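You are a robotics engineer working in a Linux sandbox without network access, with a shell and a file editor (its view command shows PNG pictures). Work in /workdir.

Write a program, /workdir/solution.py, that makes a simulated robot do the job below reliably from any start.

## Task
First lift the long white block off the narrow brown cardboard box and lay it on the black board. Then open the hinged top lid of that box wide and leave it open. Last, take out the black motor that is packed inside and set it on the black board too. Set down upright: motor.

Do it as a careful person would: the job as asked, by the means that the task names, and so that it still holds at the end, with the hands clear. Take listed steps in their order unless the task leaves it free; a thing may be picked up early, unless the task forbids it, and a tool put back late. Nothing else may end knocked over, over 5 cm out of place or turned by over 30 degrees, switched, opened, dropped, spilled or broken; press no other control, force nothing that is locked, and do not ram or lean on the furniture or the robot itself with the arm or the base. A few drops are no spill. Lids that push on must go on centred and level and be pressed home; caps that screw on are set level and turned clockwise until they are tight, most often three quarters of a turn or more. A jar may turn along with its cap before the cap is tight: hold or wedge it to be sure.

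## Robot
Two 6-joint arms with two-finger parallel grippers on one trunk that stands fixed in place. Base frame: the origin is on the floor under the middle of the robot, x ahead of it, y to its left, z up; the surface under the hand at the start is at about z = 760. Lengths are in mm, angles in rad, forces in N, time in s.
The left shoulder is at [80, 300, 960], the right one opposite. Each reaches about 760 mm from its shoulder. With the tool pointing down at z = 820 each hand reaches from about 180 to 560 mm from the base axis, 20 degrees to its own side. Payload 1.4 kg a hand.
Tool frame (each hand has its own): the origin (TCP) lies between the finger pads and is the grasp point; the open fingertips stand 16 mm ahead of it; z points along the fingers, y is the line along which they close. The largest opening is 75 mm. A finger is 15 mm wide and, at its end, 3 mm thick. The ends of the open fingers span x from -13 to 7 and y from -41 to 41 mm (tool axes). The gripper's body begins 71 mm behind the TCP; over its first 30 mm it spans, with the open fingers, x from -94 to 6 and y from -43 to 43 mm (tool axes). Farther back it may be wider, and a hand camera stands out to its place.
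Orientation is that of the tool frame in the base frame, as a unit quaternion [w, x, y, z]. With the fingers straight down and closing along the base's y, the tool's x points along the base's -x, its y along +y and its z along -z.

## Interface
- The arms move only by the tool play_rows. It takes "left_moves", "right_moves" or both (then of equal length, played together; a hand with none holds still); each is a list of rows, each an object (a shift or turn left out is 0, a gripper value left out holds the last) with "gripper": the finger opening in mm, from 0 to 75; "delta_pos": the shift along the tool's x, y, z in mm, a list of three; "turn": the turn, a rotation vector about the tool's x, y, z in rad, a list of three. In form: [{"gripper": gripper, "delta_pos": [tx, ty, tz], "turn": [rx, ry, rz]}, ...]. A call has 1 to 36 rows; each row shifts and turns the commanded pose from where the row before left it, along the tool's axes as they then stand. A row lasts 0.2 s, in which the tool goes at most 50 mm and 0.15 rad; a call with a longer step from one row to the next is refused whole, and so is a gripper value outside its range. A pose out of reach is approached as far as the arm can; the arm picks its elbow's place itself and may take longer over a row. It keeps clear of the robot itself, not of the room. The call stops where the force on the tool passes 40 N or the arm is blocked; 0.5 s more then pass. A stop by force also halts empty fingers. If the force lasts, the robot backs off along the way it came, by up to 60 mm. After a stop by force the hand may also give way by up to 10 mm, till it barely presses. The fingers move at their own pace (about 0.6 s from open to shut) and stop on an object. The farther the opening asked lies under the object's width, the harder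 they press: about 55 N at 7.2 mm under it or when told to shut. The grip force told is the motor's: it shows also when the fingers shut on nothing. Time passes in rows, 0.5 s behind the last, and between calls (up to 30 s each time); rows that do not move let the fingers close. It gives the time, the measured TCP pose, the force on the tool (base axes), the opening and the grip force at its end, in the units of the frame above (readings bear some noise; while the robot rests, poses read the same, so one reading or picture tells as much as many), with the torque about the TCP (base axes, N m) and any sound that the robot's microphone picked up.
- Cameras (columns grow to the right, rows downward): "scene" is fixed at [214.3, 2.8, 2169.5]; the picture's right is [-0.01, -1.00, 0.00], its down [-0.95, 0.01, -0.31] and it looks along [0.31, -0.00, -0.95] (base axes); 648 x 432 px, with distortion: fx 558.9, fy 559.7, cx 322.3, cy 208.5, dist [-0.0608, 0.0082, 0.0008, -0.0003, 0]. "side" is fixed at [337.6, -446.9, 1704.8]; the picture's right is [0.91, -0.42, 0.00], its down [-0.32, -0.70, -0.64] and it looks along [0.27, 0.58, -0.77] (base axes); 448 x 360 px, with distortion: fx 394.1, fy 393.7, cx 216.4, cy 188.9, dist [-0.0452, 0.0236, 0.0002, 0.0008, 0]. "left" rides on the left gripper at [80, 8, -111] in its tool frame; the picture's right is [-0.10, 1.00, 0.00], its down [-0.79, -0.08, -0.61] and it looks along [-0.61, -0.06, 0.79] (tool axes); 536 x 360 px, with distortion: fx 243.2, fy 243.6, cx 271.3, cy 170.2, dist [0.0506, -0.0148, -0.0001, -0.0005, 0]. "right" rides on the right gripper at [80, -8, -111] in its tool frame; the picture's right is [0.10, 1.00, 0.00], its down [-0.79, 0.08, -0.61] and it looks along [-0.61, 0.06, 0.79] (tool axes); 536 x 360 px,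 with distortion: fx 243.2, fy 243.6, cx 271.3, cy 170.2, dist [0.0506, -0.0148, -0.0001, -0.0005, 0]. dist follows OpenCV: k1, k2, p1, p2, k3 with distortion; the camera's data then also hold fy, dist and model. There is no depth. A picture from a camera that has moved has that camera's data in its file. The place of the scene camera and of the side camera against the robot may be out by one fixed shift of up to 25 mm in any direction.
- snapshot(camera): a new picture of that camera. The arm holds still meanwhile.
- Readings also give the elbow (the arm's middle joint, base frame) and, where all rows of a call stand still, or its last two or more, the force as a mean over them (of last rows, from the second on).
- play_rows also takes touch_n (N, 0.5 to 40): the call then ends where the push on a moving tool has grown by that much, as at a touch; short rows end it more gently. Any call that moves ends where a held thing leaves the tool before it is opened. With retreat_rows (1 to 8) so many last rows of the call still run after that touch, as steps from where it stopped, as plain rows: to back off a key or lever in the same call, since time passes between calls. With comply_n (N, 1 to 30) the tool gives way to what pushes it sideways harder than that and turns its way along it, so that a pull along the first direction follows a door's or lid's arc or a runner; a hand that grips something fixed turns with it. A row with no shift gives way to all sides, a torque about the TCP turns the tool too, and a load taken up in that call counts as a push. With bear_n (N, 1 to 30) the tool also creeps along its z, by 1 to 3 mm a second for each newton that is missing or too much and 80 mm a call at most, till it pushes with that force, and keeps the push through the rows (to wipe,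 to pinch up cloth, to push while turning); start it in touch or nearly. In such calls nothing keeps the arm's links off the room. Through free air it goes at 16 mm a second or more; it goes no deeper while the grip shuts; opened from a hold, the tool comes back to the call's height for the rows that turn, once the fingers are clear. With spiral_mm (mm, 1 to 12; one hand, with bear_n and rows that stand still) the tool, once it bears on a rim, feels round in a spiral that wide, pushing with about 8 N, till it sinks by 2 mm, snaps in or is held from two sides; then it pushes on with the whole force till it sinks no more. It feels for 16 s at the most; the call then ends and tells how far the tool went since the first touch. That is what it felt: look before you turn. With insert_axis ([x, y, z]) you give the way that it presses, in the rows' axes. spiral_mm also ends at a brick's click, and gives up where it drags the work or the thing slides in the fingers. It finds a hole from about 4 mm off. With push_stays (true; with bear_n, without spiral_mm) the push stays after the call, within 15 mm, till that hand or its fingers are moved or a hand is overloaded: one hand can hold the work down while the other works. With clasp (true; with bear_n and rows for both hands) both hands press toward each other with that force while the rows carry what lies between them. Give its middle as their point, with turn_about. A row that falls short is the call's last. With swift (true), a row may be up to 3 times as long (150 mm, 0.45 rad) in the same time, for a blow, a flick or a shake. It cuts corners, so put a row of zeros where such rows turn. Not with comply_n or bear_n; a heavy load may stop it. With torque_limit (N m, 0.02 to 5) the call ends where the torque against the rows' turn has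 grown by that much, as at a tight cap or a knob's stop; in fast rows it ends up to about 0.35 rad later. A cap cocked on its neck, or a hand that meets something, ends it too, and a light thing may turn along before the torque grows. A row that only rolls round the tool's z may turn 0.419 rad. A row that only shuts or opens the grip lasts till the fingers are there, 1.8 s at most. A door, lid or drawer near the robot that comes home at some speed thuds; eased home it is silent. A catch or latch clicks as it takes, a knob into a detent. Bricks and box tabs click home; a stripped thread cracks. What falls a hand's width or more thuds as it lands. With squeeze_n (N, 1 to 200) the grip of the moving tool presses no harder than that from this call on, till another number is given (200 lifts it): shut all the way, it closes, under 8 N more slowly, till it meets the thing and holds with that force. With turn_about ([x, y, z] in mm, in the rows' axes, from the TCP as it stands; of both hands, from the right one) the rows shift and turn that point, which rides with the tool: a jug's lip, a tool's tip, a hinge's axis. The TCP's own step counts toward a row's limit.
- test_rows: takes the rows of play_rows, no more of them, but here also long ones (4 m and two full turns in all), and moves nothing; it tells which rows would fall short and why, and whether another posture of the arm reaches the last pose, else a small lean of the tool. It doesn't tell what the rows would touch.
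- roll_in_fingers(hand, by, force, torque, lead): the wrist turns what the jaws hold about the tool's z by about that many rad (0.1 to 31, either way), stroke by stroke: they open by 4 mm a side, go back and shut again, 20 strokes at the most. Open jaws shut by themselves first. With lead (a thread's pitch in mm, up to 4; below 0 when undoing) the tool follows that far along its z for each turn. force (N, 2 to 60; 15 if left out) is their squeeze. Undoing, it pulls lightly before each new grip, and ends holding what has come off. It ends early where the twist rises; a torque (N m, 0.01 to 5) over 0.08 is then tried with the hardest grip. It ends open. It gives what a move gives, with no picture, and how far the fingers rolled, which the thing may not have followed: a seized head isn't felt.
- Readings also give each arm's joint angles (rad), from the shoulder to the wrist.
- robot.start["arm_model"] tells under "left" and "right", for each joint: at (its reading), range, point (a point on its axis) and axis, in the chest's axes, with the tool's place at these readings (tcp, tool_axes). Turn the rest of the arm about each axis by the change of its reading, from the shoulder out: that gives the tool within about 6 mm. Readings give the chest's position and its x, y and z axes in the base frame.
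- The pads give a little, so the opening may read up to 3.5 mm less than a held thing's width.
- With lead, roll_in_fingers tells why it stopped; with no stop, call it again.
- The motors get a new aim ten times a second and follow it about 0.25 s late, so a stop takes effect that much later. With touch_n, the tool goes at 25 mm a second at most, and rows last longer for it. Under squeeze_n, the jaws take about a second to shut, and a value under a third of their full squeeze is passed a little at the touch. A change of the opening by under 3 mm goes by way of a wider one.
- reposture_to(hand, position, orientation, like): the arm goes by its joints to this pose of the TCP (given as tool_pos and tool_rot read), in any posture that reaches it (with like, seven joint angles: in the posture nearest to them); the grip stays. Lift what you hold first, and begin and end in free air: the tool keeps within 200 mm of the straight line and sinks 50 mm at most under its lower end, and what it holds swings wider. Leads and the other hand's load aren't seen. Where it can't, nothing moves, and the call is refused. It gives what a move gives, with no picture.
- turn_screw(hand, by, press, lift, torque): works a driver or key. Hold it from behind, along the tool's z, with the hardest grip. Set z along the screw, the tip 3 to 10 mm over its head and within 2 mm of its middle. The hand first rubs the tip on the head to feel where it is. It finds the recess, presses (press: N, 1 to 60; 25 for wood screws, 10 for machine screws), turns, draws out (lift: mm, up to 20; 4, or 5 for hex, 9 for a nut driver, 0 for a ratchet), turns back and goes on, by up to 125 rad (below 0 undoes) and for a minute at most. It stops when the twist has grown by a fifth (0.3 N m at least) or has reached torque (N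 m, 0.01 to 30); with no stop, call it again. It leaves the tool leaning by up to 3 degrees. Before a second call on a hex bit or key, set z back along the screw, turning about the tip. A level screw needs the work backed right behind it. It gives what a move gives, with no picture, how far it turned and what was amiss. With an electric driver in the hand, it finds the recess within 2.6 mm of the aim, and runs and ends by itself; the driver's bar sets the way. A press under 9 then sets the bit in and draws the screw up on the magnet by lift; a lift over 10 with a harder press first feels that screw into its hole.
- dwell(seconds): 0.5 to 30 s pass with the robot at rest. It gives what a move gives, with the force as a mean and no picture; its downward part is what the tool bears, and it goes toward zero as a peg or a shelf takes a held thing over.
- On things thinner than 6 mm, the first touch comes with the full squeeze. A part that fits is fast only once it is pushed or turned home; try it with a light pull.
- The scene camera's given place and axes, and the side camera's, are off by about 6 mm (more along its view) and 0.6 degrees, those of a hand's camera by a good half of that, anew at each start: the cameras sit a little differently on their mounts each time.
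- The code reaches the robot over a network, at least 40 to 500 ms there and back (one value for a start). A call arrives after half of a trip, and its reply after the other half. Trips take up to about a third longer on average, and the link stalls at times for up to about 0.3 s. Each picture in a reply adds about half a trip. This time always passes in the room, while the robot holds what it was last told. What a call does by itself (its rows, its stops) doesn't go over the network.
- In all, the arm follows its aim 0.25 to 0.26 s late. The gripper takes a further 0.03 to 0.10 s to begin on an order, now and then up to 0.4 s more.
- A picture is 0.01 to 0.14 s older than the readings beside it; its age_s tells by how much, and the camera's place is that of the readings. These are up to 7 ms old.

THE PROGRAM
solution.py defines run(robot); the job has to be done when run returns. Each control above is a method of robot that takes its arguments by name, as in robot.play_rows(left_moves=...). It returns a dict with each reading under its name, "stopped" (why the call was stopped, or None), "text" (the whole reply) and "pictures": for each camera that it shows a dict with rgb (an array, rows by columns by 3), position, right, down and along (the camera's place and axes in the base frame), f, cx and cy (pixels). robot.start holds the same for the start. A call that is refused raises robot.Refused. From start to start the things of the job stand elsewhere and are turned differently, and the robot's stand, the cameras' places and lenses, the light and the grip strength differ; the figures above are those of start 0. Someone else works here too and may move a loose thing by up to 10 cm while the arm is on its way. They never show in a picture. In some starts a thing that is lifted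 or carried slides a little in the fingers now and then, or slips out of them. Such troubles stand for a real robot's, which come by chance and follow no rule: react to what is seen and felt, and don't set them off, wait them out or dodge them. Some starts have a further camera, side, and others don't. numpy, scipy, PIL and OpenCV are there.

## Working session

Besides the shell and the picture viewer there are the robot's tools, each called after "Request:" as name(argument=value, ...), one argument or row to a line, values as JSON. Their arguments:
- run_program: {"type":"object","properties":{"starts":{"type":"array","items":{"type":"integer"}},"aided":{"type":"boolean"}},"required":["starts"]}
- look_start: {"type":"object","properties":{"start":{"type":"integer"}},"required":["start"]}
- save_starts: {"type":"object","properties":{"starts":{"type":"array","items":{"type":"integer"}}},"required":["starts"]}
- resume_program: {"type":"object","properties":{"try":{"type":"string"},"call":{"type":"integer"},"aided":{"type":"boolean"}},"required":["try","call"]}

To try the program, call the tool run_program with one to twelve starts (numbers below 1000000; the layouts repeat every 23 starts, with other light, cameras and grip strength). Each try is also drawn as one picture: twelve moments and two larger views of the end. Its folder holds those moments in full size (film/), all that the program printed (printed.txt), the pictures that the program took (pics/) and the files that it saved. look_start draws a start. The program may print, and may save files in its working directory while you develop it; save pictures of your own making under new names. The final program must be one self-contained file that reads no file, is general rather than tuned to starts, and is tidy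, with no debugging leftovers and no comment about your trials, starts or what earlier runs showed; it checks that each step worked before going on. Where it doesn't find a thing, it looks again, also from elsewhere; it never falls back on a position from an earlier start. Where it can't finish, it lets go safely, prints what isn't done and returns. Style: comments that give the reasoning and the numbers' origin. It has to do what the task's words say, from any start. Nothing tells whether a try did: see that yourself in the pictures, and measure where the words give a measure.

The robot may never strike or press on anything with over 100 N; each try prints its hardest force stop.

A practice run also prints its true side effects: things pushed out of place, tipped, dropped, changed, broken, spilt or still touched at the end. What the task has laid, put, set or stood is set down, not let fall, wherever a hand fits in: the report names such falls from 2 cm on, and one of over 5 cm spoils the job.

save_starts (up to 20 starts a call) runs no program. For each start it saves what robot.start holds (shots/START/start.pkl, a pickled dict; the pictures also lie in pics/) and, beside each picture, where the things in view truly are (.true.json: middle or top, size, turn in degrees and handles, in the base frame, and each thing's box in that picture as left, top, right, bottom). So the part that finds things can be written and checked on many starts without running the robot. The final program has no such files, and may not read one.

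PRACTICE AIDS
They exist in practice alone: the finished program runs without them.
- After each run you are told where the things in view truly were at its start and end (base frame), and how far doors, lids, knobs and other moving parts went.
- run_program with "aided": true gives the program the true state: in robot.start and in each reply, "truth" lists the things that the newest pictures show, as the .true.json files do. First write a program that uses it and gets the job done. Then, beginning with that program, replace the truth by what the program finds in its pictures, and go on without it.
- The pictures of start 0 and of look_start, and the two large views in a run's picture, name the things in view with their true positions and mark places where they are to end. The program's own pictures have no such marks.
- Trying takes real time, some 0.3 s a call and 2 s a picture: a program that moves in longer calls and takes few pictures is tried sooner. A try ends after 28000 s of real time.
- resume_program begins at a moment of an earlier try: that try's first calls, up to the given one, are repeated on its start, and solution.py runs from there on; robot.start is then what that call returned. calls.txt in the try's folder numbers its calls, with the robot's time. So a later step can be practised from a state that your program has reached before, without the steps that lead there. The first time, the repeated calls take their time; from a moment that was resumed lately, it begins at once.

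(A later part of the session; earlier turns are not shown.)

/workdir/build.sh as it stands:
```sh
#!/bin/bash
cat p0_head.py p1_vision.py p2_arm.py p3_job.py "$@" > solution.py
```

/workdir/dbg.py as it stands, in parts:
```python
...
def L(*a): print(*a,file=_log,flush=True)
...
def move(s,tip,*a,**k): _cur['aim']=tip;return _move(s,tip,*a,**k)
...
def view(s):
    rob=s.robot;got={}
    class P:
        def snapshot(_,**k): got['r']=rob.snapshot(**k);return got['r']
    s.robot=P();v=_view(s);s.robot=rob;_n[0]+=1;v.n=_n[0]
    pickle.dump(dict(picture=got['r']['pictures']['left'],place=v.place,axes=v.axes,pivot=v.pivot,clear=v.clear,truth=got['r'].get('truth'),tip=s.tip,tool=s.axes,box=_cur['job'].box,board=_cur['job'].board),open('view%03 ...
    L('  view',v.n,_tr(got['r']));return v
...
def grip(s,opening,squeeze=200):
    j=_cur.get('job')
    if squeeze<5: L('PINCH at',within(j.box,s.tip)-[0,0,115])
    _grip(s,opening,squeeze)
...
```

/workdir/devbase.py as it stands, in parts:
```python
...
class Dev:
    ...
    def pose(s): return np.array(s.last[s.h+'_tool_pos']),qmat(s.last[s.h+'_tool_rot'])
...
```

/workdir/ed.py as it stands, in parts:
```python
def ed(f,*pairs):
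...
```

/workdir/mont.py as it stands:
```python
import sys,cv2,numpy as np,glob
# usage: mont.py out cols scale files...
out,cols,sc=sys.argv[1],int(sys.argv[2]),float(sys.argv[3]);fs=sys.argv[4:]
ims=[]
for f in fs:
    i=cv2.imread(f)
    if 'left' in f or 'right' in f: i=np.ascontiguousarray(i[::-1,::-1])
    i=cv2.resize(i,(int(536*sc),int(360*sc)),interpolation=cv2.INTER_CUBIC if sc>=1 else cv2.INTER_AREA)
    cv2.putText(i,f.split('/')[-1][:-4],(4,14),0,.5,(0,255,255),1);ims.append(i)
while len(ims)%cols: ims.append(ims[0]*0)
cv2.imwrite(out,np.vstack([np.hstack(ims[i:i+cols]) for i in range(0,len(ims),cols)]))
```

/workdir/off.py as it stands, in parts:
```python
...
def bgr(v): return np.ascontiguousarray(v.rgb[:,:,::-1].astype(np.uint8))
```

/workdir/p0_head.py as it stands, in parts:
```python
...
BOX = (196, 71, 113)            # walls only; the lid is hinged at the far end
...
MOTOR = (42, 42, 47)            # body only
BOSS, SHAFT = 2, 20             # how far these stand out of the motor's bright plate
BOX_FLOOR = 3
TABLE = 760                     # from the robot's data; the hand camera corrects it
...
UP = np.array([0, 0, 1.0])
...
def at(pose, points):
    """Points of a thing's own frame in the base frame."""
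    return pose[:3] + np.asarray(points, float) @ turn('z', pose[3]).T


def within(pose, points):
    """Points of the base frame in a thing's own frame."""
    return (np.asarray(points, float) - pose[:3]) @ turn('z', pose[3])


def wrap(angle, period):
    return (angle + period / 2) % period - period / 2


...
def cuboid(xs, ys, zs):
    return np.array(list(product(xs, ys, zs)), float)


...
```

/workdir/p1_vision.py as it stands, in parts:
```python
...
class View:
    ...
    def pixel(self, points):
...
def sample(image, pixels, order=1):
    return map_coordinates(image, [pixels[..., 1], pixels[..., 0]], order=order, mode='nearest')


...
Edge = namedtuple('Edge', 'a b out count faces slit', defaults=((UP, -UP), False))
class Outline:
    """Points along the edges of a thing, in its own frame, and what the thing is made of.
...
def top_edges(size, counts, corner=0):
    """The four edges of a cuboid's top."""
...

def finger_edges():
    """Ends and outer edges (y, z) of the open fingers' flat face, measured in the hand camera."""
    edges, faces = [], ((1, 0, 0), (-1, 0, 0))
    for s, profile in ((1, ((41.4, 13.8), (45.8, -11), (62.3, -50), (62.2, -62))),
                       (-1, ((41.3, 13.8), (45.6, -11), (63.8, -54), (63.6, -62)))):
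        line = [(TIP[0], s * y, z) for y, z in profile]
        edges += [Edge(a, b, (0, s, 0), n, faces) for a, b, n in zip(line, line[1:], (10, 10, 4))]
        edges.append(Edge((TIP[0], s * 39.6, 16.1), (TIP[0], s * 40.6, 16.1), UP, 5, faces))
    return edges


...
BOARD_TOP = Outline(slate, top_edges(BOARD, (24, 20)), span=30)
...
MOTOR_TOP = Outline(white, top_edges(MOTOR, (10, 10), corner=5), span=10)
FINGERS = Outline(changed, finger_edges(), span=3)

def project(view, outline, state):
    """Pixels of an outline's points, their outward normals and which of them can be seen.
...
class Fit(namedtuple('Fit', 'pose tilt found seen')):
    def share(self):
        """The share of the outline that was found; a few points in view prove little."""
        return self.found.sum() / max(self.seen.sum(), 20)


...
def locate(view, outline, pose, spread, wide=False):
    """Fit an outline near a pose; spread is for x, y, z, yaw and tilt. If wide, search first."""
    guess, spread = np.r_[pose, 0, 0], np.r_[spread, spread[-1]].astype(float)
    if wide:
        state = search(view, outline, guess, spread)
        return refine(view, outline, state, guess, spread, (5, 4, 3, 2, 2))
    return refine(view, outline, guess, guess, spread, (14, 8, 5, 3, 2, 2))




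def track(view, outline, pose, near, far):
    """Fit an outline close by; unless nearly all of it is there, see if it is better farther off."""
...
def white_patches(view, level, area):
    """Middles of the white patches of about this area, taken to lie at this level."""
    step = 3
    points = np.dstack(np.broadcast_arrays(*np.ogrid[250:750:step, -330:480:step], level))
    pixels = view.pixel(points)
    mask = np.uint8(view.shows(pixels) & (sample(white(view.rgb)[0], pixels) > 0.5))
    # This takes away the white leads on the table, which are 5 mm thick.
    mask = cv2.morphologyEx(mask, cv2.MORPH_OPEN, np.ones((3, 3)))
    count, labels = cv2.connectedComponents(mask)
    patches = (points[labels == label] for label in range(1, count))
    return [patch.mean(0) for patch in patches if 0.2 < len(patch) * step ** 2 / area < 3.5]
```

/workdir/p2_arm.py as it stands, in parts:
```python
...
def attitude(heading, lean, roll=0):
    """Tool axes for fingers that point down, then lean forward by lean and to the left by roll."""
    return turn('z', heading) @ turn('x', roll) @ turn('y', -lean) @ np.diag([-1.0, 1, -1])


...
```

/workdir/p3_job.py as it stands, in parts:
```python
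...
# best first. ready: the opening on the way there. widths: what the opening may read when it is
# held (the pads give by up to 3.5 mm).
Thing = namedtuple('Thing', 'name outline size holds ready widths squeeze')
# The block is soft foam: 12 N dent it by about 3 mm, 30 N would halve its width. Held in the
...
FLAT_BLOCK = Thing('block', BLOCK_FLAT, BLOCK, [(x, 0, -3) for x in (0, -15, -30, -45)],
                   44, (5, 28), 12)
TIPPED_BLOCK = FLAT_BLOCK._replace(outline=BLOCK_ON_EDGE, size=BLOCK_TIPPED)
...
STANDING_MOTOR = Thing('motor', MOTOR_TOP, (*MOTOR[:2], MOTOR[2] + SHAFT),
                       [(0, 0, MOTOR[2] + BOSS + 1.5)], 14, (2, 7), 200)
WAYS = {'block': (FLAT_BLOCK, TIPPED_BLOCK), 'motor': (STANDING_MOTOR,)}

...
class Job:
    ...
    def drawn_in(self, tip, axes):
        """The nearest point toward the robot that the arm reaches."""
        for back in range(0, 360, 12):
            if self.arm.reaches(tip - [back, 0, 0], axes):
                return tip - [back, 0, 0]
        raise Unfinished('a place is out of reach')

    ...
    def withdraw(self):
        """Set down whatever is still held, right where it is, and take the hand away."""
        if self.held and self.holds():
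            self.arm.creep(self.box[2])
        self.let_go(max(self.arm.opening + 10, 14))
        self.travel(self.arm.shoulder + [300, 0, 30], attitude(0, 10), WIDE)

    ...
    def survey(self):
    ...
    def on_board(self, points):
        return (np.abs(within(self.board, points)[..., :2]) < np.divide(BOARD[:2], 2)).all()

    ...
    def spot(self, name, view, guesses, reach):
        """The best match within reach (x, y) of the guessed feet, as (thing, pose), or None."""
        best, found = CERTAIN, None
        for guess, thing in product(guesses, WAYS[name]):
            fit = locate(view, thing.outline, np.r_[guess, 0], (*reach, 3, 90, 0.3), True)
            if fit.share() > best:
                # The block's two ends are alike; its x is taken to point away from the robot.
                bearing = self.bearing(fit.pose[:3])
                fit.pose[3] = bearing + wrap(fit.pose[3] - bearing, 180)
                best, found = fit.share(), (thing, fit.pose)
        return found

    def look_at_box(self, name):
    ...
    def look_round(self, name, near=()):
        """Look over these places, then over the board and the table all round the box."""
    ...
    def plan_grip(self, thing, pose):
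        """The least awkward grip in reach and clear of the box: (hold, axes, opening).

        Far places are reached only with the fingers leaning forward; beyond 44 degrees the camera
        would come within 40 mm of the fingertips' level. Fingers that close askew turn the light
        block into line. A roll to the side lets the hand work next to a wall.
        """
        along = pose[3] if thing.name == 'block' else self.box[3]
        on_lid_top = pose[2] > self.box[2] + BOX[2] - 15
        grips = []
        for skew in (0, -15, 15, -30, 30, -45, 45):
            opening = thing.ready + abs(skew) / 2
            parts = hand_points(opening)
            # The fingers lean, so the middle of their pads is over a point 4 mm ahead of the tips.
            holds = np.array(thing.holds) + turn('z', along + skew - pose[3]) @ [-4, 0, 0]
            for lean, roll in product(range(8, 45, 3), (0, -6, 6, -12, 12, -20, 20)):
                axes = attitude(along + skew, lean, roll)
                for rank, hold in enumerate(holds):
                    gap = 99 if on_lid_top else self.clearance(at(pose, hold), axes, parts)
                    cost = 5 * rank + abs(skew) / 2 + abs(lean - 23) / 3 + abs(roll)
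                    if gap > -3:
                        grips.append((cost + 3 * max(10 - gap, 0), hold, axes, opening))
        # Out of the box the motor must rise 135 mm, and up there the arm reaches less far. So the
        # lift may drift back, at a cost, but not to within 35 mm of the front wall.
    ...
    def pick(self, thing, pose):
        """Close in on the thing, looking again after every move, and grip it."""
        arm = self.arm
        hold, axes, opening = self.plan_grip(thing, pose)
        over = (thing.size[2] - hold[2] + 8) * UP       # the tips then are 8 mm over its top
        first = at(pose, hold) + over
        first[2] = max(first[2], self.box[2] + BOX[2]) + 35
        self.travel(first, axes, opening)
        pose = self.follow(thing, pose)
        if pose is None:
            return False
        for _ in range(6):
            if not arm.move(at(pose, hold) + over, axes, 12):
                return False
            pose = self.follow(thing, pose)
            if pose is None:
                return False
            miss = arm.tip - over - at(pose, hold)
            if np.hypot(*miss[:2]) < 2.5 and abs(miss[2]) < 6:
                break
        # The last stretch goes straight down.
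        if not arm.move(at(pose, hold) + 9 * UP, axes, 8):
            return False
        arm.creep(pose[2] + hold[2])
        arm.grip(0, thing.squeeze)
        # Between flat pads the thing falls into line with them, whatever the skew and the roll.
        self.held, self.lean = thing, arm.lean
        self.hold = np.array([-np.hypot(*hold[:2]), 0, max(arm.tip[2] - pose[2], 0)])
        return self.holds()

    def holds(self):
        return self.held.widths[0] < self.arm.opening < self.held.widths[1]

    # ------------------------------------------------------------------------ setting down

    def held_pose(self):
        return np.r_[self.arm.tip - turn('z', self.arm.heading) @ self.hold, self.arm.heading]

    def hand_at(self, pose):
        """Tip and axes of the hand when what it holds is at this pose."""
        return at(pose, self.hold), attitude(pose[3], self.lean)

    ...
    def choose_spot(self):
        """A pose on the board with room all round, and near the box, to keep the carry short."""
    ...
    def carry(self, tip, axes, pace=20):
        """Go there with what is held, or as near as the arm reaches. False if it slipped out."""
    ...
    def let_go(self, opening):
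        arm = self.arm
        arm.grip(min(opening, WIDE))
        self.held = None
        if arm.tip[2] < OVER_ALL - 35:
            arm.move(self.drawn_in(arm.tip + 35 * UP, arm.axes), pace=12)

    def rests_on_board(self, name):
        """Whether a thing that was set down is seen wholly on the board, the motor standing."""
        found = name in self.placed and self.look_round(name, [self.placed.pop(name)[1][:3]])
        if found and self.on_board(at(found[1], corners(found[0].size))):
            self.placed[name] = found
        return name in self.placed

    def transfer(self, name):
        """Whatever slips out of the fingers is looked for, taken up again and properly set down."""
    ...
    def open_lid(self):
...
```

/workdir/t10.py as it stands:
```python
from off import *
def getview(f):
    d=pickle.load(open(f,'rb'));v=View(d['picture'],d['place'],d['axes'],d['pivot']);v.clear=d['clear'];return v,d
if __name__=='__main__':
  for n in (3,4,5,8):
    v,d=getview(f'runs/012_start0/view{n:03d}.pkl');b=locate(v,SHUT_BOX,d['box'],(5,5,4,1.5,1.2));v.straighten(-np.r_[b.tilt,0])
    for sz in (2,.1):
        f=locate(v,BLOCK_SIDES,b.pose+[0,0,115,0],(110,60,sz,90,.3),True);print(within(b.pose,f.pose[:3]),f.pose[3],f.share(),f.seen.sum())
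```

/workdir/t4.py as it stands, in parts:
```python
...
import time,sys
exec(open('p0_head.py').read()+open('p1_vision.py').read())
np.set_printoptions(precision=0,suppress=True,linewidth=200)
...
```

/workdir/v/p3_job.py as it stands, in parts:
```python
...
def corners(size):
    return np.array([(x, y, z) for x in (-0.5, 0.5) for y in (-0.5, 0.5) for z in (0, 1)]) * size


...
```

View /workdir/v/a.png

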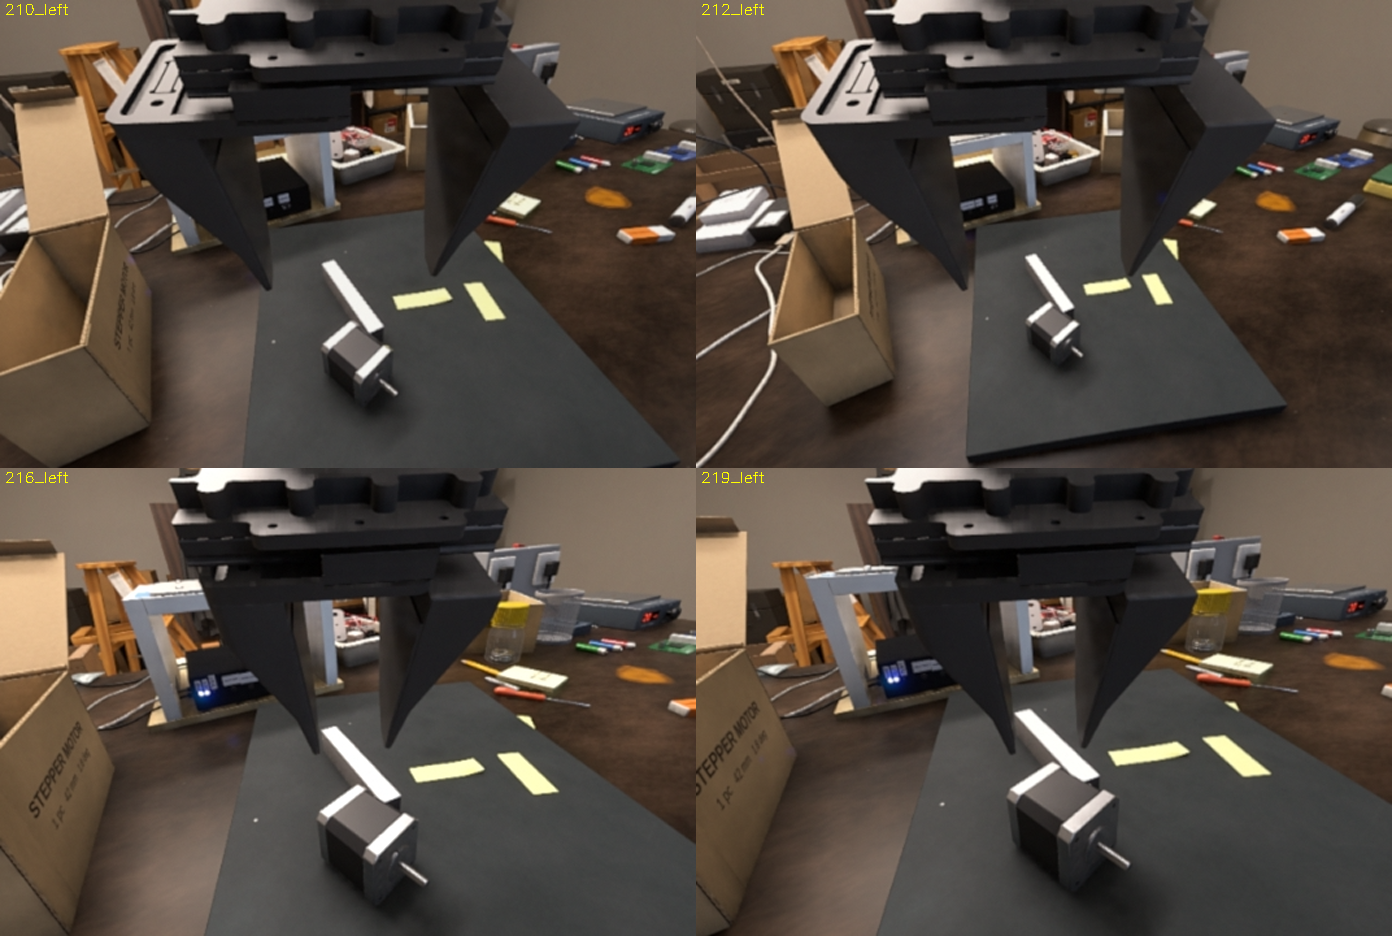

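```bash
cd /workdir && cat ed.py && cp p*.py old/ && python3 - <<'E'
from ed import ed
ed('p0_head.py',("""BOSS, SHAFT = 2, 20             # how far these stand out of the motor's bright plate
""","""MOTOR_TIPPED = (47, 42, 42)     # on its side, with the shaft along x
BOSS, SHAFT = 2, 20             # how far these stand out of the motor's bright plate
CAP = 8                         # thickness of that plate and of its twin at the rear
"""))
ed('p1_vision.py',("""def finger_edges():""",'''def cap_edges():
    """The two bright strips on top of a motor that lies on its side, and the end of its shaft."""
    x, z = MOTOR_TIPPED[0] / 2, MOTOR_TIPPED[2]
    edges = [edge._replace(a=np.add(edge.a, shift), b=np.add(edge.b, shift))
             for shift in ((x - CAP / 2, 0, 0), (CAP / 2 - x, 0, 0))
             for edge in top_edges((CAP, 36, z), (2, 8))]
    # The body hides the shaft from behind this slope.
    faces = (z / 2, 0, SHAFT / 2), (0, 0, 0)
    return edges + [Edge((x + SHAFT / 2, 2.5 * s, z / 2), (x + SHAFT, 2.5 * s, z / 2), (0, s, 0), 6,
                         faces) for s in (1, -1)]


def finger_edges():'''),
("""FINGERS = Outline""","""MOTOR_SIDE = Outline(white, cap_edges(), span=5)
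FINGERS = Outline"""),
("""(14, 8, 5, 3, 2, 2))




def""","""(14, 8, 5, 3, 2, 2))


def"""))
E
cat > t18.py <<'E'
from t10 import *
ims=[]
for n in (44,45,46,47):
    v,d=getview(f'runs/022_start50/view{n:03d}.pkl')
    b=locate(v,BOARD_TOP,d['board'],(8,8,4,2,2));z=b.pose[2]+17
    print(n,'seeds',np.round(white_patches(v,z+47,42*42)))
    t=time.time()
    f=locate(v,MOTOR_SIDE,[440,0,z,0],(40,40,3,180,.3),True);print(f.pose,f.share(),f.seen.sum(),time.time()-t)
    g=locate(v,MOTOR_SIDE,f.pose+[0,0,0,180],(6,6,3,4,.3));print(' flipped',g.pose,g.share(),g.seen.sum())
    g=locate(v,MOTOR_TOP,[440,0,z,0],(40,40,3,90,.3),True);print(' top',g.pose,g.share(),g.seen.sum())
    im=bgr(v);c=np.int32(v.pixel(f.pose[:3]+20*UP));k=4
    im=cv2.resize(im,None,fx=k,fy=k,interpolation=cv2.INTER_CUBIC)
    px=project(v,MOTOR_SIDE,np.r_[f.pose,f.tilt])[0]
    for q,a,g in zip(px,f.seen,f.found):
        if a: cv2.circle(im,tuple(np.int32((q+.5)*k)),2,(0,200,0) if g else (0,0,255),-1)
    im=cv2.copyMakeBorder(im,300,300,300,300,0);ims.append(im[c[1]*k+60:c[1]*k+540,c[0]*k+60:c[0]*k+540][::-1,::-1])
cv2.imwrite('v/a.png',np.vstack([np.hstack(ims[:2]),np.hstack(ims[2:])]))
E
python3 t18.py
```

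```text
def ed(f,*pairs):
    p=open(f).read()
    for a,b in pairs:
        if isinstance(a,tuple):
            i=p.index(a[0]);j=p.index(a[1],i);p=p[:i]+b+p[j:]
        else:
            assert p.count(a)==1,(p.count(a),a);p=p.replace(a,b)
    open(f,'w').write(p)
44 seeds [[ 489.  -38.  832.]
 [ 521. -318.  832.]
 [ 706. -112.  832.]]
[430.2 -17.7 783.1  20. ] 1.0 40 0.654752254486084
 flipped [430.5 -18.  782.6 200.2] 1.0 52
 top [424.2 -20.4 789.4 -70.3] 0.675 40
45 seeds [[ 404.  -24.  831.]
 [ 481.  -41.  831.]
 [ 437.  -11.  831.]
 [ 704. -118.  831.]]
[426.  -20.6 782.3  19.6] 1.0 40 0.648341178894043
 flipped [426.7 -21.2 781.3 200.3] 1.0 52
 top [419.1 -22.9 787.8 -70.8] 0.75 40
46 seeds [[ 482.  -33.  834.]
 [ 441.   -5.  834.]
 [ 525. -281.  834.]
 [ 690. -103.  834.]
 [ 678.   61.  834.]
 [ 723.  104.  834.]]
[432.4 -16.  785.1  20.1] 1.0 40 0.6467785835266113
 flipped [432.6 -16.2 784.8 200.2] 0.8846153846153846 52
 top [422.8 -16.3 794.  -70.5] 0.75 40
47 seeds [[ 475.  -32.  834.]
 [ 513. -263.  834.]
 [ 684. -102.  834.]
 [ 669.   57.  834.]
 [ 725.  103.  834.]
 [ 743. -170.  834.]]
[431.5 -17.2 785.4  20.2] 1.0 40 0.6359236240386963
 flipped [431.7 -17.4 785.2 200.2] 0.8846153846153846 52
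 top [422.1 -17.8 792.2 -70. ] 0.725 40
```

View /workdir/v/a.png

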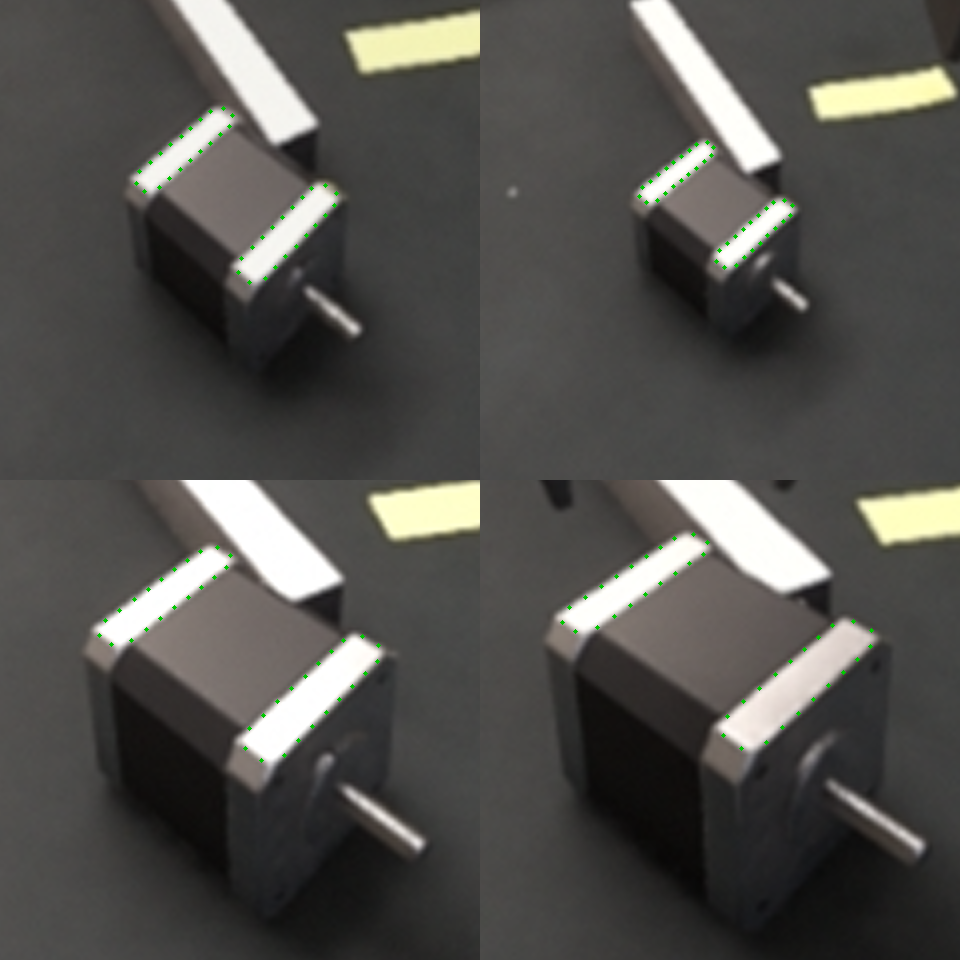

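```bash
cd /workdir && python3 - <<'E'
from ed import ed
ed('p1_vision.py',(("def cap_edges():","def finger_edges():"),'''def cap_edges():
    """The two bright strips on top of a motor that lies on its side; its corners are cut off."""
    shifts = [np.array([s * (MOTOR_TIPPED[0] - CAP) / 2, 0, 0]) for s in (1, -1)]
    return [edge._replace(a=edge.a + shift, b=edge.b + shift) for shift in shifts
            for edge in top_edges((CAP, MOTOR_TIPPED[1] - 6, MOTOR_TIPPED[2]), (2, 8))]


'''),
("""    step = 3
""","""    step = 2
"""),
("""    # This takes away the white leads on the table, which are 5 mm thick.""","""    # This takes away the white leads on the table, which are 5 mm thick, but not the motor's caps."""),
("""if 0.2 < len(patch) * step ** 2 / area < 3.5]""","""if 0.08 < len(patch) * step ** 2 / area < 3.5]


def shaft_end(view, pose):
    \"\"\"Which way along x the shaft of a lying motor points. The body may hide it at the far end.\"\"\"
    near = np.sign(within(pose, view.place)[0])
    lines = cuboid(near * (MOTOR_TIPPED[0] / 2 + np.arange(8, SHAFT, 2)), np.arange(-4, 5),
                   [MOTOR_TIPPED[2] / 2]).reshape(-1, 9, 3)
    # The shaft's glint is about 150 brighter than the board or the table.
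    contrast = np.ptp(sample(view.rgb[..., 2], view.pixel(at(pose, lines))), axis=1)
    return near if np.median(contrast) > 50 else -near
"""))
ed('p3_job.py',
("""# held (the pads give by up to 3.5 mm).
Thing = namedtuple('Thing', 'name outline size holds ready widths squeeze')""",
"""# held (the pads give by up to 3.5 mm). skew: how far askew the fingers may close on it.
Thing = namedtuple('Thing', 'name outline size holds ready widths squeeze skew')"""),
("44, (5, 28), 12)","44, (5, 28), 12, 45)"),
("""14, (2, 7), 200)
WAYS = {'block': (FLAT_BLOCK, TIPPED_BLOCK), 'motor': (STANDING_MOTOR,)}""",
"""14, (2, 7), 200, 45)
# If it has fallen over, the end of its shaft is pinched so lightly that it swings upright when it
# is lifted.
LYING_MOTOR = Thing('motor', MOTOR_SIDE, MOTOR_TIPPED,
                    [(MOTOR_TIPPED[0] / 2 + SHAFT - 4, 0, MOTOR_TIPPED[2] / 2 - 6)], 20, (2, 9), 8, 15)
WAYS = {'block': (FLAT_BLOCK, TIPPED_BLOCK), 'motor': (STANDING_MOTOR, LYING_MOTOR)}"""),
("""                # The block's two ends are alike; its x is taken to point away from the robot.
                bearing = self.bearing(fit.pose[:3])
                fit.pose[3] = bearing + wrap(fit.pose[3] - bearing, 180)
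""","""                # An outline's two ends are alike; its x is taken to point away from the robot.
                bearing = self.bearing(fit.pose[:3])
                fit.pose[3] = bearing + wrap(fit.pose[3] - bearing, 180)
                if thing is LYING_MOTOR:
                    end = shaft_end(view, fit.pose)
                    thing = thing._replace(holds=np.multiply(thing.holds, [end, 1, 1]))
"""),
("""        along = pose[3] if thing.name == 'block' else self.box[3]""","""        along = self.box[3] if thing is STANDING_MOTOR else pose[3]"""),
("""        for skew in (0, -15, 15, -30, 30, -45, 45):""","""        for skew in range(-thing.skew, thing.skew + 1, 15):"""),
("(0, -6, 6, -12, 12, -20, 20)","(0, -6, 6, -12, 12, -20, 20, -30, 30)"),
("""        self.hold = np.array([-np.hypot(*hold[:2]), 0, max(arm.tip[2] - pose[2], 0)])
        return self.holds()
""","""        self.hold = np.array([-np.hypot(*hold[:2]), 0, max(arm.tip[2] - pose[2], 0)])
        if thing.outline is MOTOR_SIDE and self.holds():
            self.stand_up()
        return self.holds()

    def stand_up(self):
        \"\"\"Lift the lying motor until it hangs from the end of its shaft, then hold it fast.\"\"\"
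        arm, top = self.arm, self.arm.tip + 70 * UP
        for _ in range(2):
            arm.move(self.drawn_in(top, arm.axes), pace=6)
        self.held, self.hold = STANDING_MOTOR, np.array([-4, 0, MOTOR[2] + SHAFT - 8])
        arm.grip(0)
"""),
("""        if found and self.on_board(at(found[1], corners(found[0].size))):
            self.placed[name] = found
""","""        if found and found[0].outline is not MOTOR_SIDE:
            if self.on_board(at(found[1], corners(found[0].size))):
                self.placed[name] = found
"""))
E
cat > x4.py <<'E'

# ---- experiment: let things go on purpose on their way, to exercise the recovery
def drop(job,name,rng):
    arm=job.arm
    found=job.look_round(name,[job.placed.pop(name)[1][:3]]) if name in job.placed else job.look_at_box(name)
    if not found or not job.pick(*found): L('experiment pick failed');job.let_go(30);return
    spot=job.choose_spot();high=job.box[2]+25+BOX[2]
    start=np.r_[at(job.box,[-30 if name=='motor' else -10,0,0])[:2],high,job.box[3]]
    end=np.r_[at(job.box,[-30,within(job.box,spot[:3])[1],0])[:2],high,spot[3]]
    f=rng.uniform(*RANGE[name]);p=start+(end-start)*f
    job.carry(np.r_[arm.tip[:2],high+job.hold[2]],arm.axes)
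    job.carry(*job.hand_at(p-(end-start)*.2*min(1,f/.2)));job.carry(*job.hand_at(p-(end-start)*.2*min(1,f/.2)))
    tip,axes=job.hand_at(p+(end-start)*.2)
    if name=='motor': axes=attitude(p[3]+rng.uniform(-30,60),job.lean+rng.uniform(0,25),rng.uniform(-15,15))
    L('DROP',name,'%.2f'%f);print('drop',name,'%.2f'%f)
    arm.move(job.drawn_in(tip,axes),axes,20,opening=job.held.ready);job.held=None
RANGE={'block':(.1,.8),'motor':(.4,.9)}
def run(robot):
    job=Job(robot);_cur['job']=job;s=robot.start
    rng=np.random.default_rng(int(abs(s['left_tool_pos'][0]*1000+s['left_tool_pos'][1]*10)))
    try:
        job.survey()
        for name,n in (('block',2),('motor',3)):
            if name=='motor': job.open_lid()
            for i in range(n):
                drop(job,name,rng)
                try: job.transfer(name);print('  ok')
                except Unfinished as e: print('  FAILED',e);L('FAILED',e);job.let_go(30);break
    except Unfinished as e: print('FAILED',e)
    job.withdraw()
E
./build.sh dbg.py x4.py; python3 -c "import solution"; cat summ.py
```

```text
import sys,glob,re
for d in sorted(sum([glob.glob('runs/'+a+'*') for a in sys.argv[1:]],[])):
    t=open(d+'/log.txt').read().split('\n');out=[]
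    for l in t:
        m=re.match(r'< (pick|put|look_at_box|look_round|stand_up|rests_on_board|lid_angle|pinch_lid|touch_down|EXC) ?(.*)',l)
        if m: out.append(m[1].replace('look_','')[:5]+':'+('ok' if m[2].startswith('[') else m[2][:60].replace('True','T')))
    print(d[5:],' '.join(out))
```

Request:
run_program(
  starts=[3,5,7,12],
  aided=true,
)

```text
start 3: the program ran to its end; ended at 421 s after 229 calls; force stops 0; side effects: boxed motor tipped; boxed motor was dropped, not set down; white block was dropped, not set down; white block was let fall 14 cm into its place; long stepper motor was let fall 13 cm into its place; picture: runs/023_start3/film.png
truly, at the start (base frame, mm): white block middle [579.0, 170.0, 883.0]; black board middle [492.0, -97.0, 768.0], turned -3.0 degrees; cardboard box lid middle [588.0, 160.0, 874.0], turned to -0.0 degrees (shut 0.0, open 150.0); yellow sticky flag middle [465.0, -195.0, 777.0], turned 174.0 degrees; yellow sticky flag middle [524.0, -318.0, 760.0], turned 138.0 degrees; yellow sticky flag middle [483.0, -131.0, 779.0], turned -93.0 degrees; flat usb plug middle [466.0, 456.0, 764.0], turned -5.0 degrees; small screwdriver middle [563.0, -394.0, 767.0], turned -53.0 degrees; usb lead middle [616.0, 304.0, 764.0]; cardboard box middle [591.0, 160.0, 816.0], turned 90.0 degrees; eraser middle [450.0, -520.0, 766.0], turned -110.0 degrees; data plug middle [562.0, 456.0, 764.0], turned 30.0 degrees; driver bit middle [629.0, -398.0, 763.0], turned -88.0 degrees; sticky note pad middle [610.0, -439.0, 769.0], turned -70.0 degrees; yellow pencil middle [664.0, -426.0, 764.0], turned -92.0 degrees; data lead middle [717.0, 243.0, 766.0]
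truly, at the end (base frame, mm): white block middle [572.0, 111.0, 768.0]; black board middle [492.0, -97.0, 768.0], turned -3.0 degrees; cardboard box lid middle [777.0, 157.0, 944.0], turned to 136.7 degrees (shut 0.0, open 150.0); long stepper motor middle [537.0, 90.0, 795.0], turned 91.0 degrees; eraser middle [450.0, -520.0, 766.0], turned -110.0 degrees; flat usb plug middle [466.0, 456.0, 764.0], turned -5.0 degrees; marker pen middle [460.0, -650.0, 769.0], turned -78.0 degrees; data plug middle [562.0, 456.0, 764.0], turned 30.0 degrees; cardboard box middle [605.0, 158.0, 816.0], turned 90.0 degrees; usb lead middle [616.0, 304.0, 764.0]; yellow sticky flag middle [524.0, -318.0, 760.0], turned 138.0 degrees; sticky note pad middle [610.0, -439.0, 769.0], turned -70.0 degrees; small screwdriver middle [563.0, -394.0, 767.0], turned -53.0 degrees; driver bit middle [629.0, -398.0, 763.0], turned -88.0 degrees; sponge middle [470.0, -820.0, 776.0]; yellow jar lid middle [711.0, -494.0, 844.0], turned -90.0 degrees
truly, parts that move: cardboard box lid turns from 0 (shut) to 150 (open) degrees: -0 at the start, -0 to 136.7 on the way, 136.7 at the end; jog button slides from 0 (shut) to 3 (open) mm: -0 at the start, -0 to -0 on the way, -0 at the end; red stop knob slides from 0 (shut) to 7 (open) mm: 0 at the start, 0 to 0 on the way, 0 at the end; self test button slides from 0 (shut) to 2 (open) mm: -0 at the start, -0 to -0 on the way, -0 at the end; home button slides from 0 (shut) to 2 (open) mm: -0 at the start, -0 to -0 on the way, -0 at the end; clear button slides from 0 (shut) to 2 (open) mm: -0 at the start, -0 to -0 on the way, -0 at the end; control box power switch turns from -9 (shut) to 9 (open) degrees: 9 at the start, 9 to 9 on the way,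 9 at the end
drop block 0.65
  FAILED the block lies where the hand cannot take it
drop motor 0.77
  FAILED the motor could not be set on the board

start 5: the program ran to its end; ended at 237 s after 194 calls; force stops 0; side effects: boxed motor tipped; boxed motor was dropped, not set down; white block was dropped, not set down; white block was let fall 10 cm into its place; long stepper motor was let fall 11 cm into its place; picture: runs/023_start5/film.png
truly, at the start (base frame, mm): white block middle [582.0, 208.0, 883.0]; black board middle [584.0, -26.0, 768.0], turned -92.0 degrees; cardboard box lid middle [588.0, 210.0, 874.0], turned to -0.0 degrees (shut 0.0, open 150.0); yellow sticky flag middle [524.0, -268.0, 760.0], turned 138.0 degrees; eraser middle [450.0, -470.0, 766.0], turned -110.0 degrees; small screwdriver middle [563.0, -344.0, 767.0], turned -53.0 degrees; cardboard box middle [591.0, 210.0, 816.0], turned 90.0 degrees; flat usb plug middle [466.0, 506.0, 764.0], turned -5.0 degrees; usb lead middle [616.0, 354.0, 764.0]; sticky note pad middle [610.0, -389.0, 769.0], turned -70.0 degrees; driver bit middle [629.0, -348.0, 763.0], turned -88.0 degrees; data plug middle [562.0, 506.0, 764.0], turned 30.0 degrees; yellow pencil middle [664.0, -376.0, 764.0], turned -92.0 degrees; marker pen middle [460.0, -600.0, 769.0], turned -78.0 degrees; yellow sticky flag middle [485.0, -2.0, 777.0], turned 85.0 degrees; yellow sticky flag middle [549.0, -19.0, 779.0], turned 178.0 degrees
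truly, at the end (base frame, mm): white block middle [558.0, 102.0, 785.0]; black board middle [584.0, -27.0, 768.0], turned -92.0 degrees; cardboard box lid middle [769.0, 211.0, 935.0], turned to 143.4 degrees (shut 0.0, open 150.0); long stepper motor middle [537.0, 133.0, 808.0], turned 100.0 degrees; eraser middle [450.0, -470.0, 766.0], turned -110.0 degrees; marker pen middle [460.0, -600.0, 769.0], turned -78.0 degrees; cardboard box middle [590.0, 215.0, 816.0], turned 89.0 degrees; flat usb plug middle [466.0, 506.0, 764.0], turned -5.0 degrees; usb lead middle [616.0, 354.0, 764.0]; data plug middle [562.0, 506.0, 764.0], turned 30.0 degrees; sponge middle [470.0, -770.0, 776.0]; sticky note pad middle [610.0, -389.0, 769.0], turned -70.0 degrees; yellow sticky flag middle [485.0, -2.0, 777.0], turned 85.0 degrees; small screwdriver middle [563.0, -344.0, 767.0], turned -53.0 degrees; yellow sticky flag middle [524.0, -268.0, 760.0], turned 138.0 degrees; aa battery middle [650.0, -598.0, 767.0], turned 0.0 degrees
truly, parts that move: cardboard box lid turns from 0 (shut) to 150 (open) degrees: -0 at the start, -0 to 143.4 on the way, 143.4 at the end; jog button slides from 0 (shut) to 3 (open) mm: -0 at the start, -0 to -0 on the way, -0 at the end; red stop knob slides from 0 (shut) to 7 (open) mm: 0 at the start, 0 to 0 on the way, 0 at the end; self test button slides from 0 (shut) to 2 (open) mm: -0 at the start, -0 to -0 on the way, -0 at the end; home button slides from 0 (shut) to 2 (open) mm: -0 at the start, -0 to -0 on the way, -0 at the end; clear button slides from 0 (shut) to 2 (open) mm: -0 at the start, -0 to -0 on the way, -0 at the end; control box power switch turns from -9 (shut) to 9 (open) degrees: 9 at the start, 9 to 9 on the way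, 9 at the end
drop block 0.67
  ok
drop block 0.21
  ok
drop motor 0.62
  FAILED the motor lies where the hand cannot take it

start 7: the program ran to its end; ended at 270 s after 197 calls; force stops 0; side effects: boxed motor tipped; boxed motor was dropped, not set down; white block was dropped, not set down; long stepper motor was let fall 13 cm into its place; picture: runs/023_start7/film.png
truly, at the start (base frame, mm): white block middle [606.0, 141.0, 883.0]; black board middle [545.0, -146.0, 769.0], turned 91.0 degrees; cardboard box lid middle [588.0, 160.0, 874.0], turned to -0.0 degrees (shut 0.0, open 150.0); yellow sticky flag middle [524.0, -318.0, 760.0], turned 138.0 degrees; flat usb plug middle [466.0, 456.0, 764.0], turned -5.0 degrees; small screwdriver middle [563.0, -394.0, 767.0], turned -53.0 degrees; usb lead middle [616.0, 304.0, 764.0]; cardboard box middle [591.0, 160.0, 816.0], turned 90.0 degrees; eraser middle [450.0, -520.0, 766.0], turned -110.0 degrees; data plug middle [562.0, 456.0, 764.0], turned 30.0 degrees; yellow sticky flag middle [580.0, -151.0, 779.0], turned 1.0 degrees; driver bit middle [629.0, -398.0, 763.0], turned -88.0 degrees; sticky note pad middle [610.0, -439.0, 769.0], turned -70.0 degrees; yellow sticky flag middle [645.0, -165.0, 777.0], turned -92.0 degrees; yellow pencil middle [664.0, -426.0, 764.0], turned -92.0 degrees; data lead middle [717.0, 243.0, 766.0]
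truly, at the end (base frame, mm): white block middle [523.0, -55.0, 785.0]; black board middle [545.0, -146.0, 769.0], turned 91.0 degrees; cardboard box lid middle [764.0, 160.0, 938.0], turned to 140.9 degrees (shut 0.0, open 150.0); long stepper motor middle [512.0, 83.0, 785.0], turned -116.0 degrees; eraser middle [450.0, -520.0, 766.0], turned -110.0 degrees; marker pen middle [460.0, -650.0, 769.0], turned -78.0 degrees; cardboard box middle [587.0, 160.0, 816.0], turned 90.0 degrees; data plug middle [562.0, 456.0, 764.0], turned 30.0 degrees; usb lead middle [616.0, 304.0, 764.0]; sticky note pad middle [610.0, -439.0, 769.0], turned -70.0 degrees; small screwdriver middle [563.0, -394.0, 767.0], turned -53.0 degrees; driver bit middle [629.0, -398.0, 763.0], turned -88.0 degrees; sponge middle [470.0, -820.0, 776.0]; data lead middle [717.0, 243.0, 766.0]; yellow jar lid middle [711.0, -494.0, 844.0], turned -90.0 degrees; jog button middle [630.0, 570.0, 803.0], slid to -0.0 (shut 0.0, open 3.0)
truly, parts that move: cardboard box lid turns from 0 (shut) to 150 (open) degrees: -0 at the start, -0 to 140.9 on the way, 140.9 at the end; jog button slides from 0 (shut) to 3 (open) mm: -0 at the start, -0 to -0 on the way, -0 at the end; red stop knob slides from 0 (shut) to 7 (open) mm: 0 at the start, 0 to 0 on the way, 0 at the end; self test button slides from 0 (shut) to 2 (open) mm: -0 at the start, -0 to -0 on the way, -0 at the end; control box power switch turns from -9 (shut) to 9 (open) degrees: 9 at the start, 9 to 9 on the way, 9 at the end; home button slides from 0 (shut) to 2 (open) mm: -0 at the start, -0 to -0 on the way, -0 at the end; clear button slides from 0 (shut) to 2 (open) mm: -0 at the start, -0 to -0 on the way, -0 at the end
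drop block 0.11
  ok
drop block 0.73
  ok
drop motor 0.76
  FAILED the motor lies where the hand cannot take it

start 12: the program ran to its end; ended at 404 s after 237 calls; force stops 0; side effects: carton was pushed out of place; carton is still touched; carton lid is still touched; white block was dropped, not set down; white block was let fall 14 cm into its place; picture: runs/023_start12/film.png
truly, at the start (base frame, mm): white block middle [613.0, 160.0, 883.0]; black board middle [487.0, -99.0, 768.0], turned 87.0 degrees; cardboard box lid middle [588.0, 160.0, 874.0], turned to -0.0 degrees (shut 0.0, open 150.0); yellow sticky flag middle [524.0, -318.0, 760.0], turned 138.0 degrees; flat usb plug middle [466.0, 456.0, 764.0], turned -5.0 degrees; small screwdriver middle [563.0, -394.0, 767.0], turned -53.0 degrees; eraser middle [450.0, -520.0, 766.0], turned -110.0 degrees; cardboard box middle [591.0, 160.0, 816.0], turned 90.0 degrees; usb lead middle [616.0, 304.0, 764.0]; yellow sticky flag middle [521.0, -108.0, 779.0], turned -3.0 degrees; data plug middle [562.0, 456.0, 764.0], turned 30.0 degrees; driver bit middle [629.0, -398.0, 763.0], turned -88.0 degrees; sticky note pad middle [610.0, -439.0, 769.0], turned -70.0 degrees; yellow sticky flag middle [585.0, -126.0, 777.0], turned -96.0 degrees; yellow pencil middle [664.0, -426.0, 764.0], turned -92.0 degrees; data lead middle [717.0, 243.0, 766.0]
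truly, at the end (base frame, mm): white block middle [549.0, 111.0, 772.0]; black board middle [487.0, -99.0, 768.0], turned 87.0 degrees; cardboard box lid middle [353.0, 264.0, 1003.0], turned to 97.9 degrees (shut 0.0, open 150.0); long stepper motor middle [197.0, 219.0, 804.0], turned 97.0 degrees; cardboard box middle [266.0, 234.0, 833.0], turned 97.0 degrees; eraser middle [450.0, -520.0, 766.0], turned -110.0 degrees; flat usb plug middle [466.0, 456.0, 764.0], turned -5.0 degrees; marker pen middle [460.0, -650.0, 769.0], turned -78.0 degrees; usb lead middle [616.0, 304.0, 764.0]; data plug middle [562.0, 456.0, 764.0], turned 30.0 degrees; yellow sticky flag middle [524.0, -318.0, 760.0], turned 138.0 degrees; sticky note pad middle [610.0, -439.0, 769.0], turned -70.0 degrees; small screwdriver middle [563.0, -394.0, 767.0], turned -53.0 degrees; data lead middle [717.0, 243.0, 766.0]; driver bit middle [629.0, -398.0, 763.0], turned -88.0 degrees; sponge middle [470.0, -820.0, 776.0]
truly, parts that move: cardboard box lid turns from 0 (shut) to 150 (open) degrees: -0 at the start, -0 to 124.6 on the way, 97.9 at the end; jog button slides from 0 (shut) to 3 (open) mm: -0 at the start, -0 to -0 on the way, -0 at the end; self test button slides from 0 (shut) to 2 (open) mm: -0 at the start, -0 to -0 on the way, -0 at the end; control box power switch turns from -9 (shut) to 9 (open) degrees: 9 at the start, 9 to 9 on the way, 9 at the end; home button slides from 0 (shut) to 2 (open) mm: -0 at the start, -0 to -0 on the way, -0 at the end; clear button slides from 0 (shut) to 2 (open) mm: -0 at the start, -0 to -0 on the way, -0 at the end
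drop block 0.37
  ok
drop block 0.56
  FAILED the block could not be set on the board
FAILED a place is out of reach
```

```bash
cd /workdir && python3 summ.py 023 | cut -c1-900; grep -n "DROP\|^< \(look\|plan\|choose\|EXC\)\|FAILED" runs/023_start5/log.txt | cut -c1-150; python3 mont.py v/a.png 2 1.2 runs/023_start{3,5,7,12}/film/11_*.png
```

```text
023_start12 at_bo:ok pick:T rests:False at_bo:ok pick:T touch:T put:T round:ok rests:T round:ok pick:T rests:False at_bo:None round:ok pick:False rests:False at_bo:None round:ok pick:False rests:False at_bo:None round:ok pick:False rests:False at_bo:None round:ok pick:False rests:False at_bo:None round:ok pick:False rests:False at_bo:None round:ok pick:False rests:False at_bo:ok pick:False EXC:transfer Unfinished('the block could not be set on the board lid_a:0 pinch:T lid_a:0 pinch:T lid_a:27 EXC:lid_angle Unfinished('a place is out of reach') EXC:open_lid Unfinished('a place is out of reach')
023_start3 at_bo:ok pick:T rests:False at_bo:None round:ok pick:False rests:False at_bo:None round:ok EXC:plan_grip Unfinished('the block lies where the hand cannot t EXC:pick Unfinished('the block lies where the hand cannot take i EXC:transfer Unfinished('the block lies where the hand cannot ta lid_a:0 pinch:T lid_a:27 lid_a:28 lid_a:120 lid_a:125 at_bo:ok pick:T rests:False at_bo:ok pick:False rests:False at_bo:ok pick:False rests:False at_bo:ok pick:False rests:False at_bo:ok pick:False rests:False at_bo:ok pick:False rests:False at_bo:ok pick:False rests:False at_bo:ok pick:False EXC:transfer Unfinished('the motor could not be set on the board
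023_start5 at_bo:ok pick:T rests:False at_bo:None round:ok pick:T touch:T put:T round:ok rests:T round:ok pick:T rests:False at_bo:ok pick:T touch:T put:T round:ok rests:T lid_a:0 pinch:T lid_a:28 lid_a:140 at_bo:ok pick:T rests:False at_bo:None round:ok EXC:plan_grip Unfinished('the motor lies where the hand cannot t EXC:pick Unfinished('the motor lies where the hand cannot take i EXC:transfer Unfinished('the motor lies where the hand cannot ta
023_start7 at_bo:ok pick:T rests:False at_bo:ok pick:T touch:T put:T round:ok rests:T round:ok pick:T rests:False at_bo:None round:ok pick:T touch:T put:T round:ok rests:T lid_a:0 pinch:T lid_a:28 lid_a:135 at_bo:ok pick:T rests:False at_bo:None round:ok EXC:plan_grip Unfinished('the motor lies where the hand cannot t EXC:pick Unfinished('the motor lies where the hand cannot take i EXC:transfer Unfinished('the motor lies where the hand cannot ta
23:< look_at_box [578.4 204.8 879.6 -27.1] (118, 24, 16)
26:< plan_grip [-4.  0. -3.] head -27 lean 23 roll 0 44.0
44:< choose_spot [567.8  79.9 778.5  -1. ]
48:DROP block 0.67
60:< look_at_box None
74:< look_round [572.2 146.4 780.3  -2. ] (118, 24, 16)
77:< plan_grip [-4.  0. -3.] head -2 lean 23 roll 20 44.0
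102:< choose_spot [563.2  59.5 776.2 -20.9]
141:< look_round [576.1  48.5 781.  -20.9] (118, 24, 16)
154:< look_round [575.8  48.5 781.1 -20.9] (118, 24, 16)
157:< plan_grip [-4.  0. -3.] head -21 lean 26 roll 0 44.0
181:< choose_spot [600.  111.9 778.1  -0.9]
185:DROP block 0.21
197:< look_at_box [581.7 205.  879.9  -1.1] (118, 24, 16)
200:< plan_grip [-4.  0. -3.] head -1 lean 23 roll 0 44.0
216:< choose_spot [552.1 114.4 778.1  -0.9]
252:< look_round [556.1 116.  781.5  -1.4] (118, 24, 16)
331:< look_at_box [588.3 208.9 764.8 -91.3] (42, 42, 67)
334:< plan_grip [-0.  -4.  50.5] head -1 lean 26 roll 0 14.0
355:< choose_spot [485.8  68.5 777.1 -21.1]
359:DROP motor 0.62
375:< look_at_box None
395:< look_round [ 578.8 -290.8  760.5  -88.2] (42, 42, 67)
398:< EXC plan_grip Unfinished('the motor lies where the hand cannot take it')
399:< EXC pick Unfinished('the motor lies where the hand cannot take it')
400:< EXC transfer Unfinished('the motor lies where the hand cannot take it')
401:FAILED the motor lies where the hand cannot take it
```

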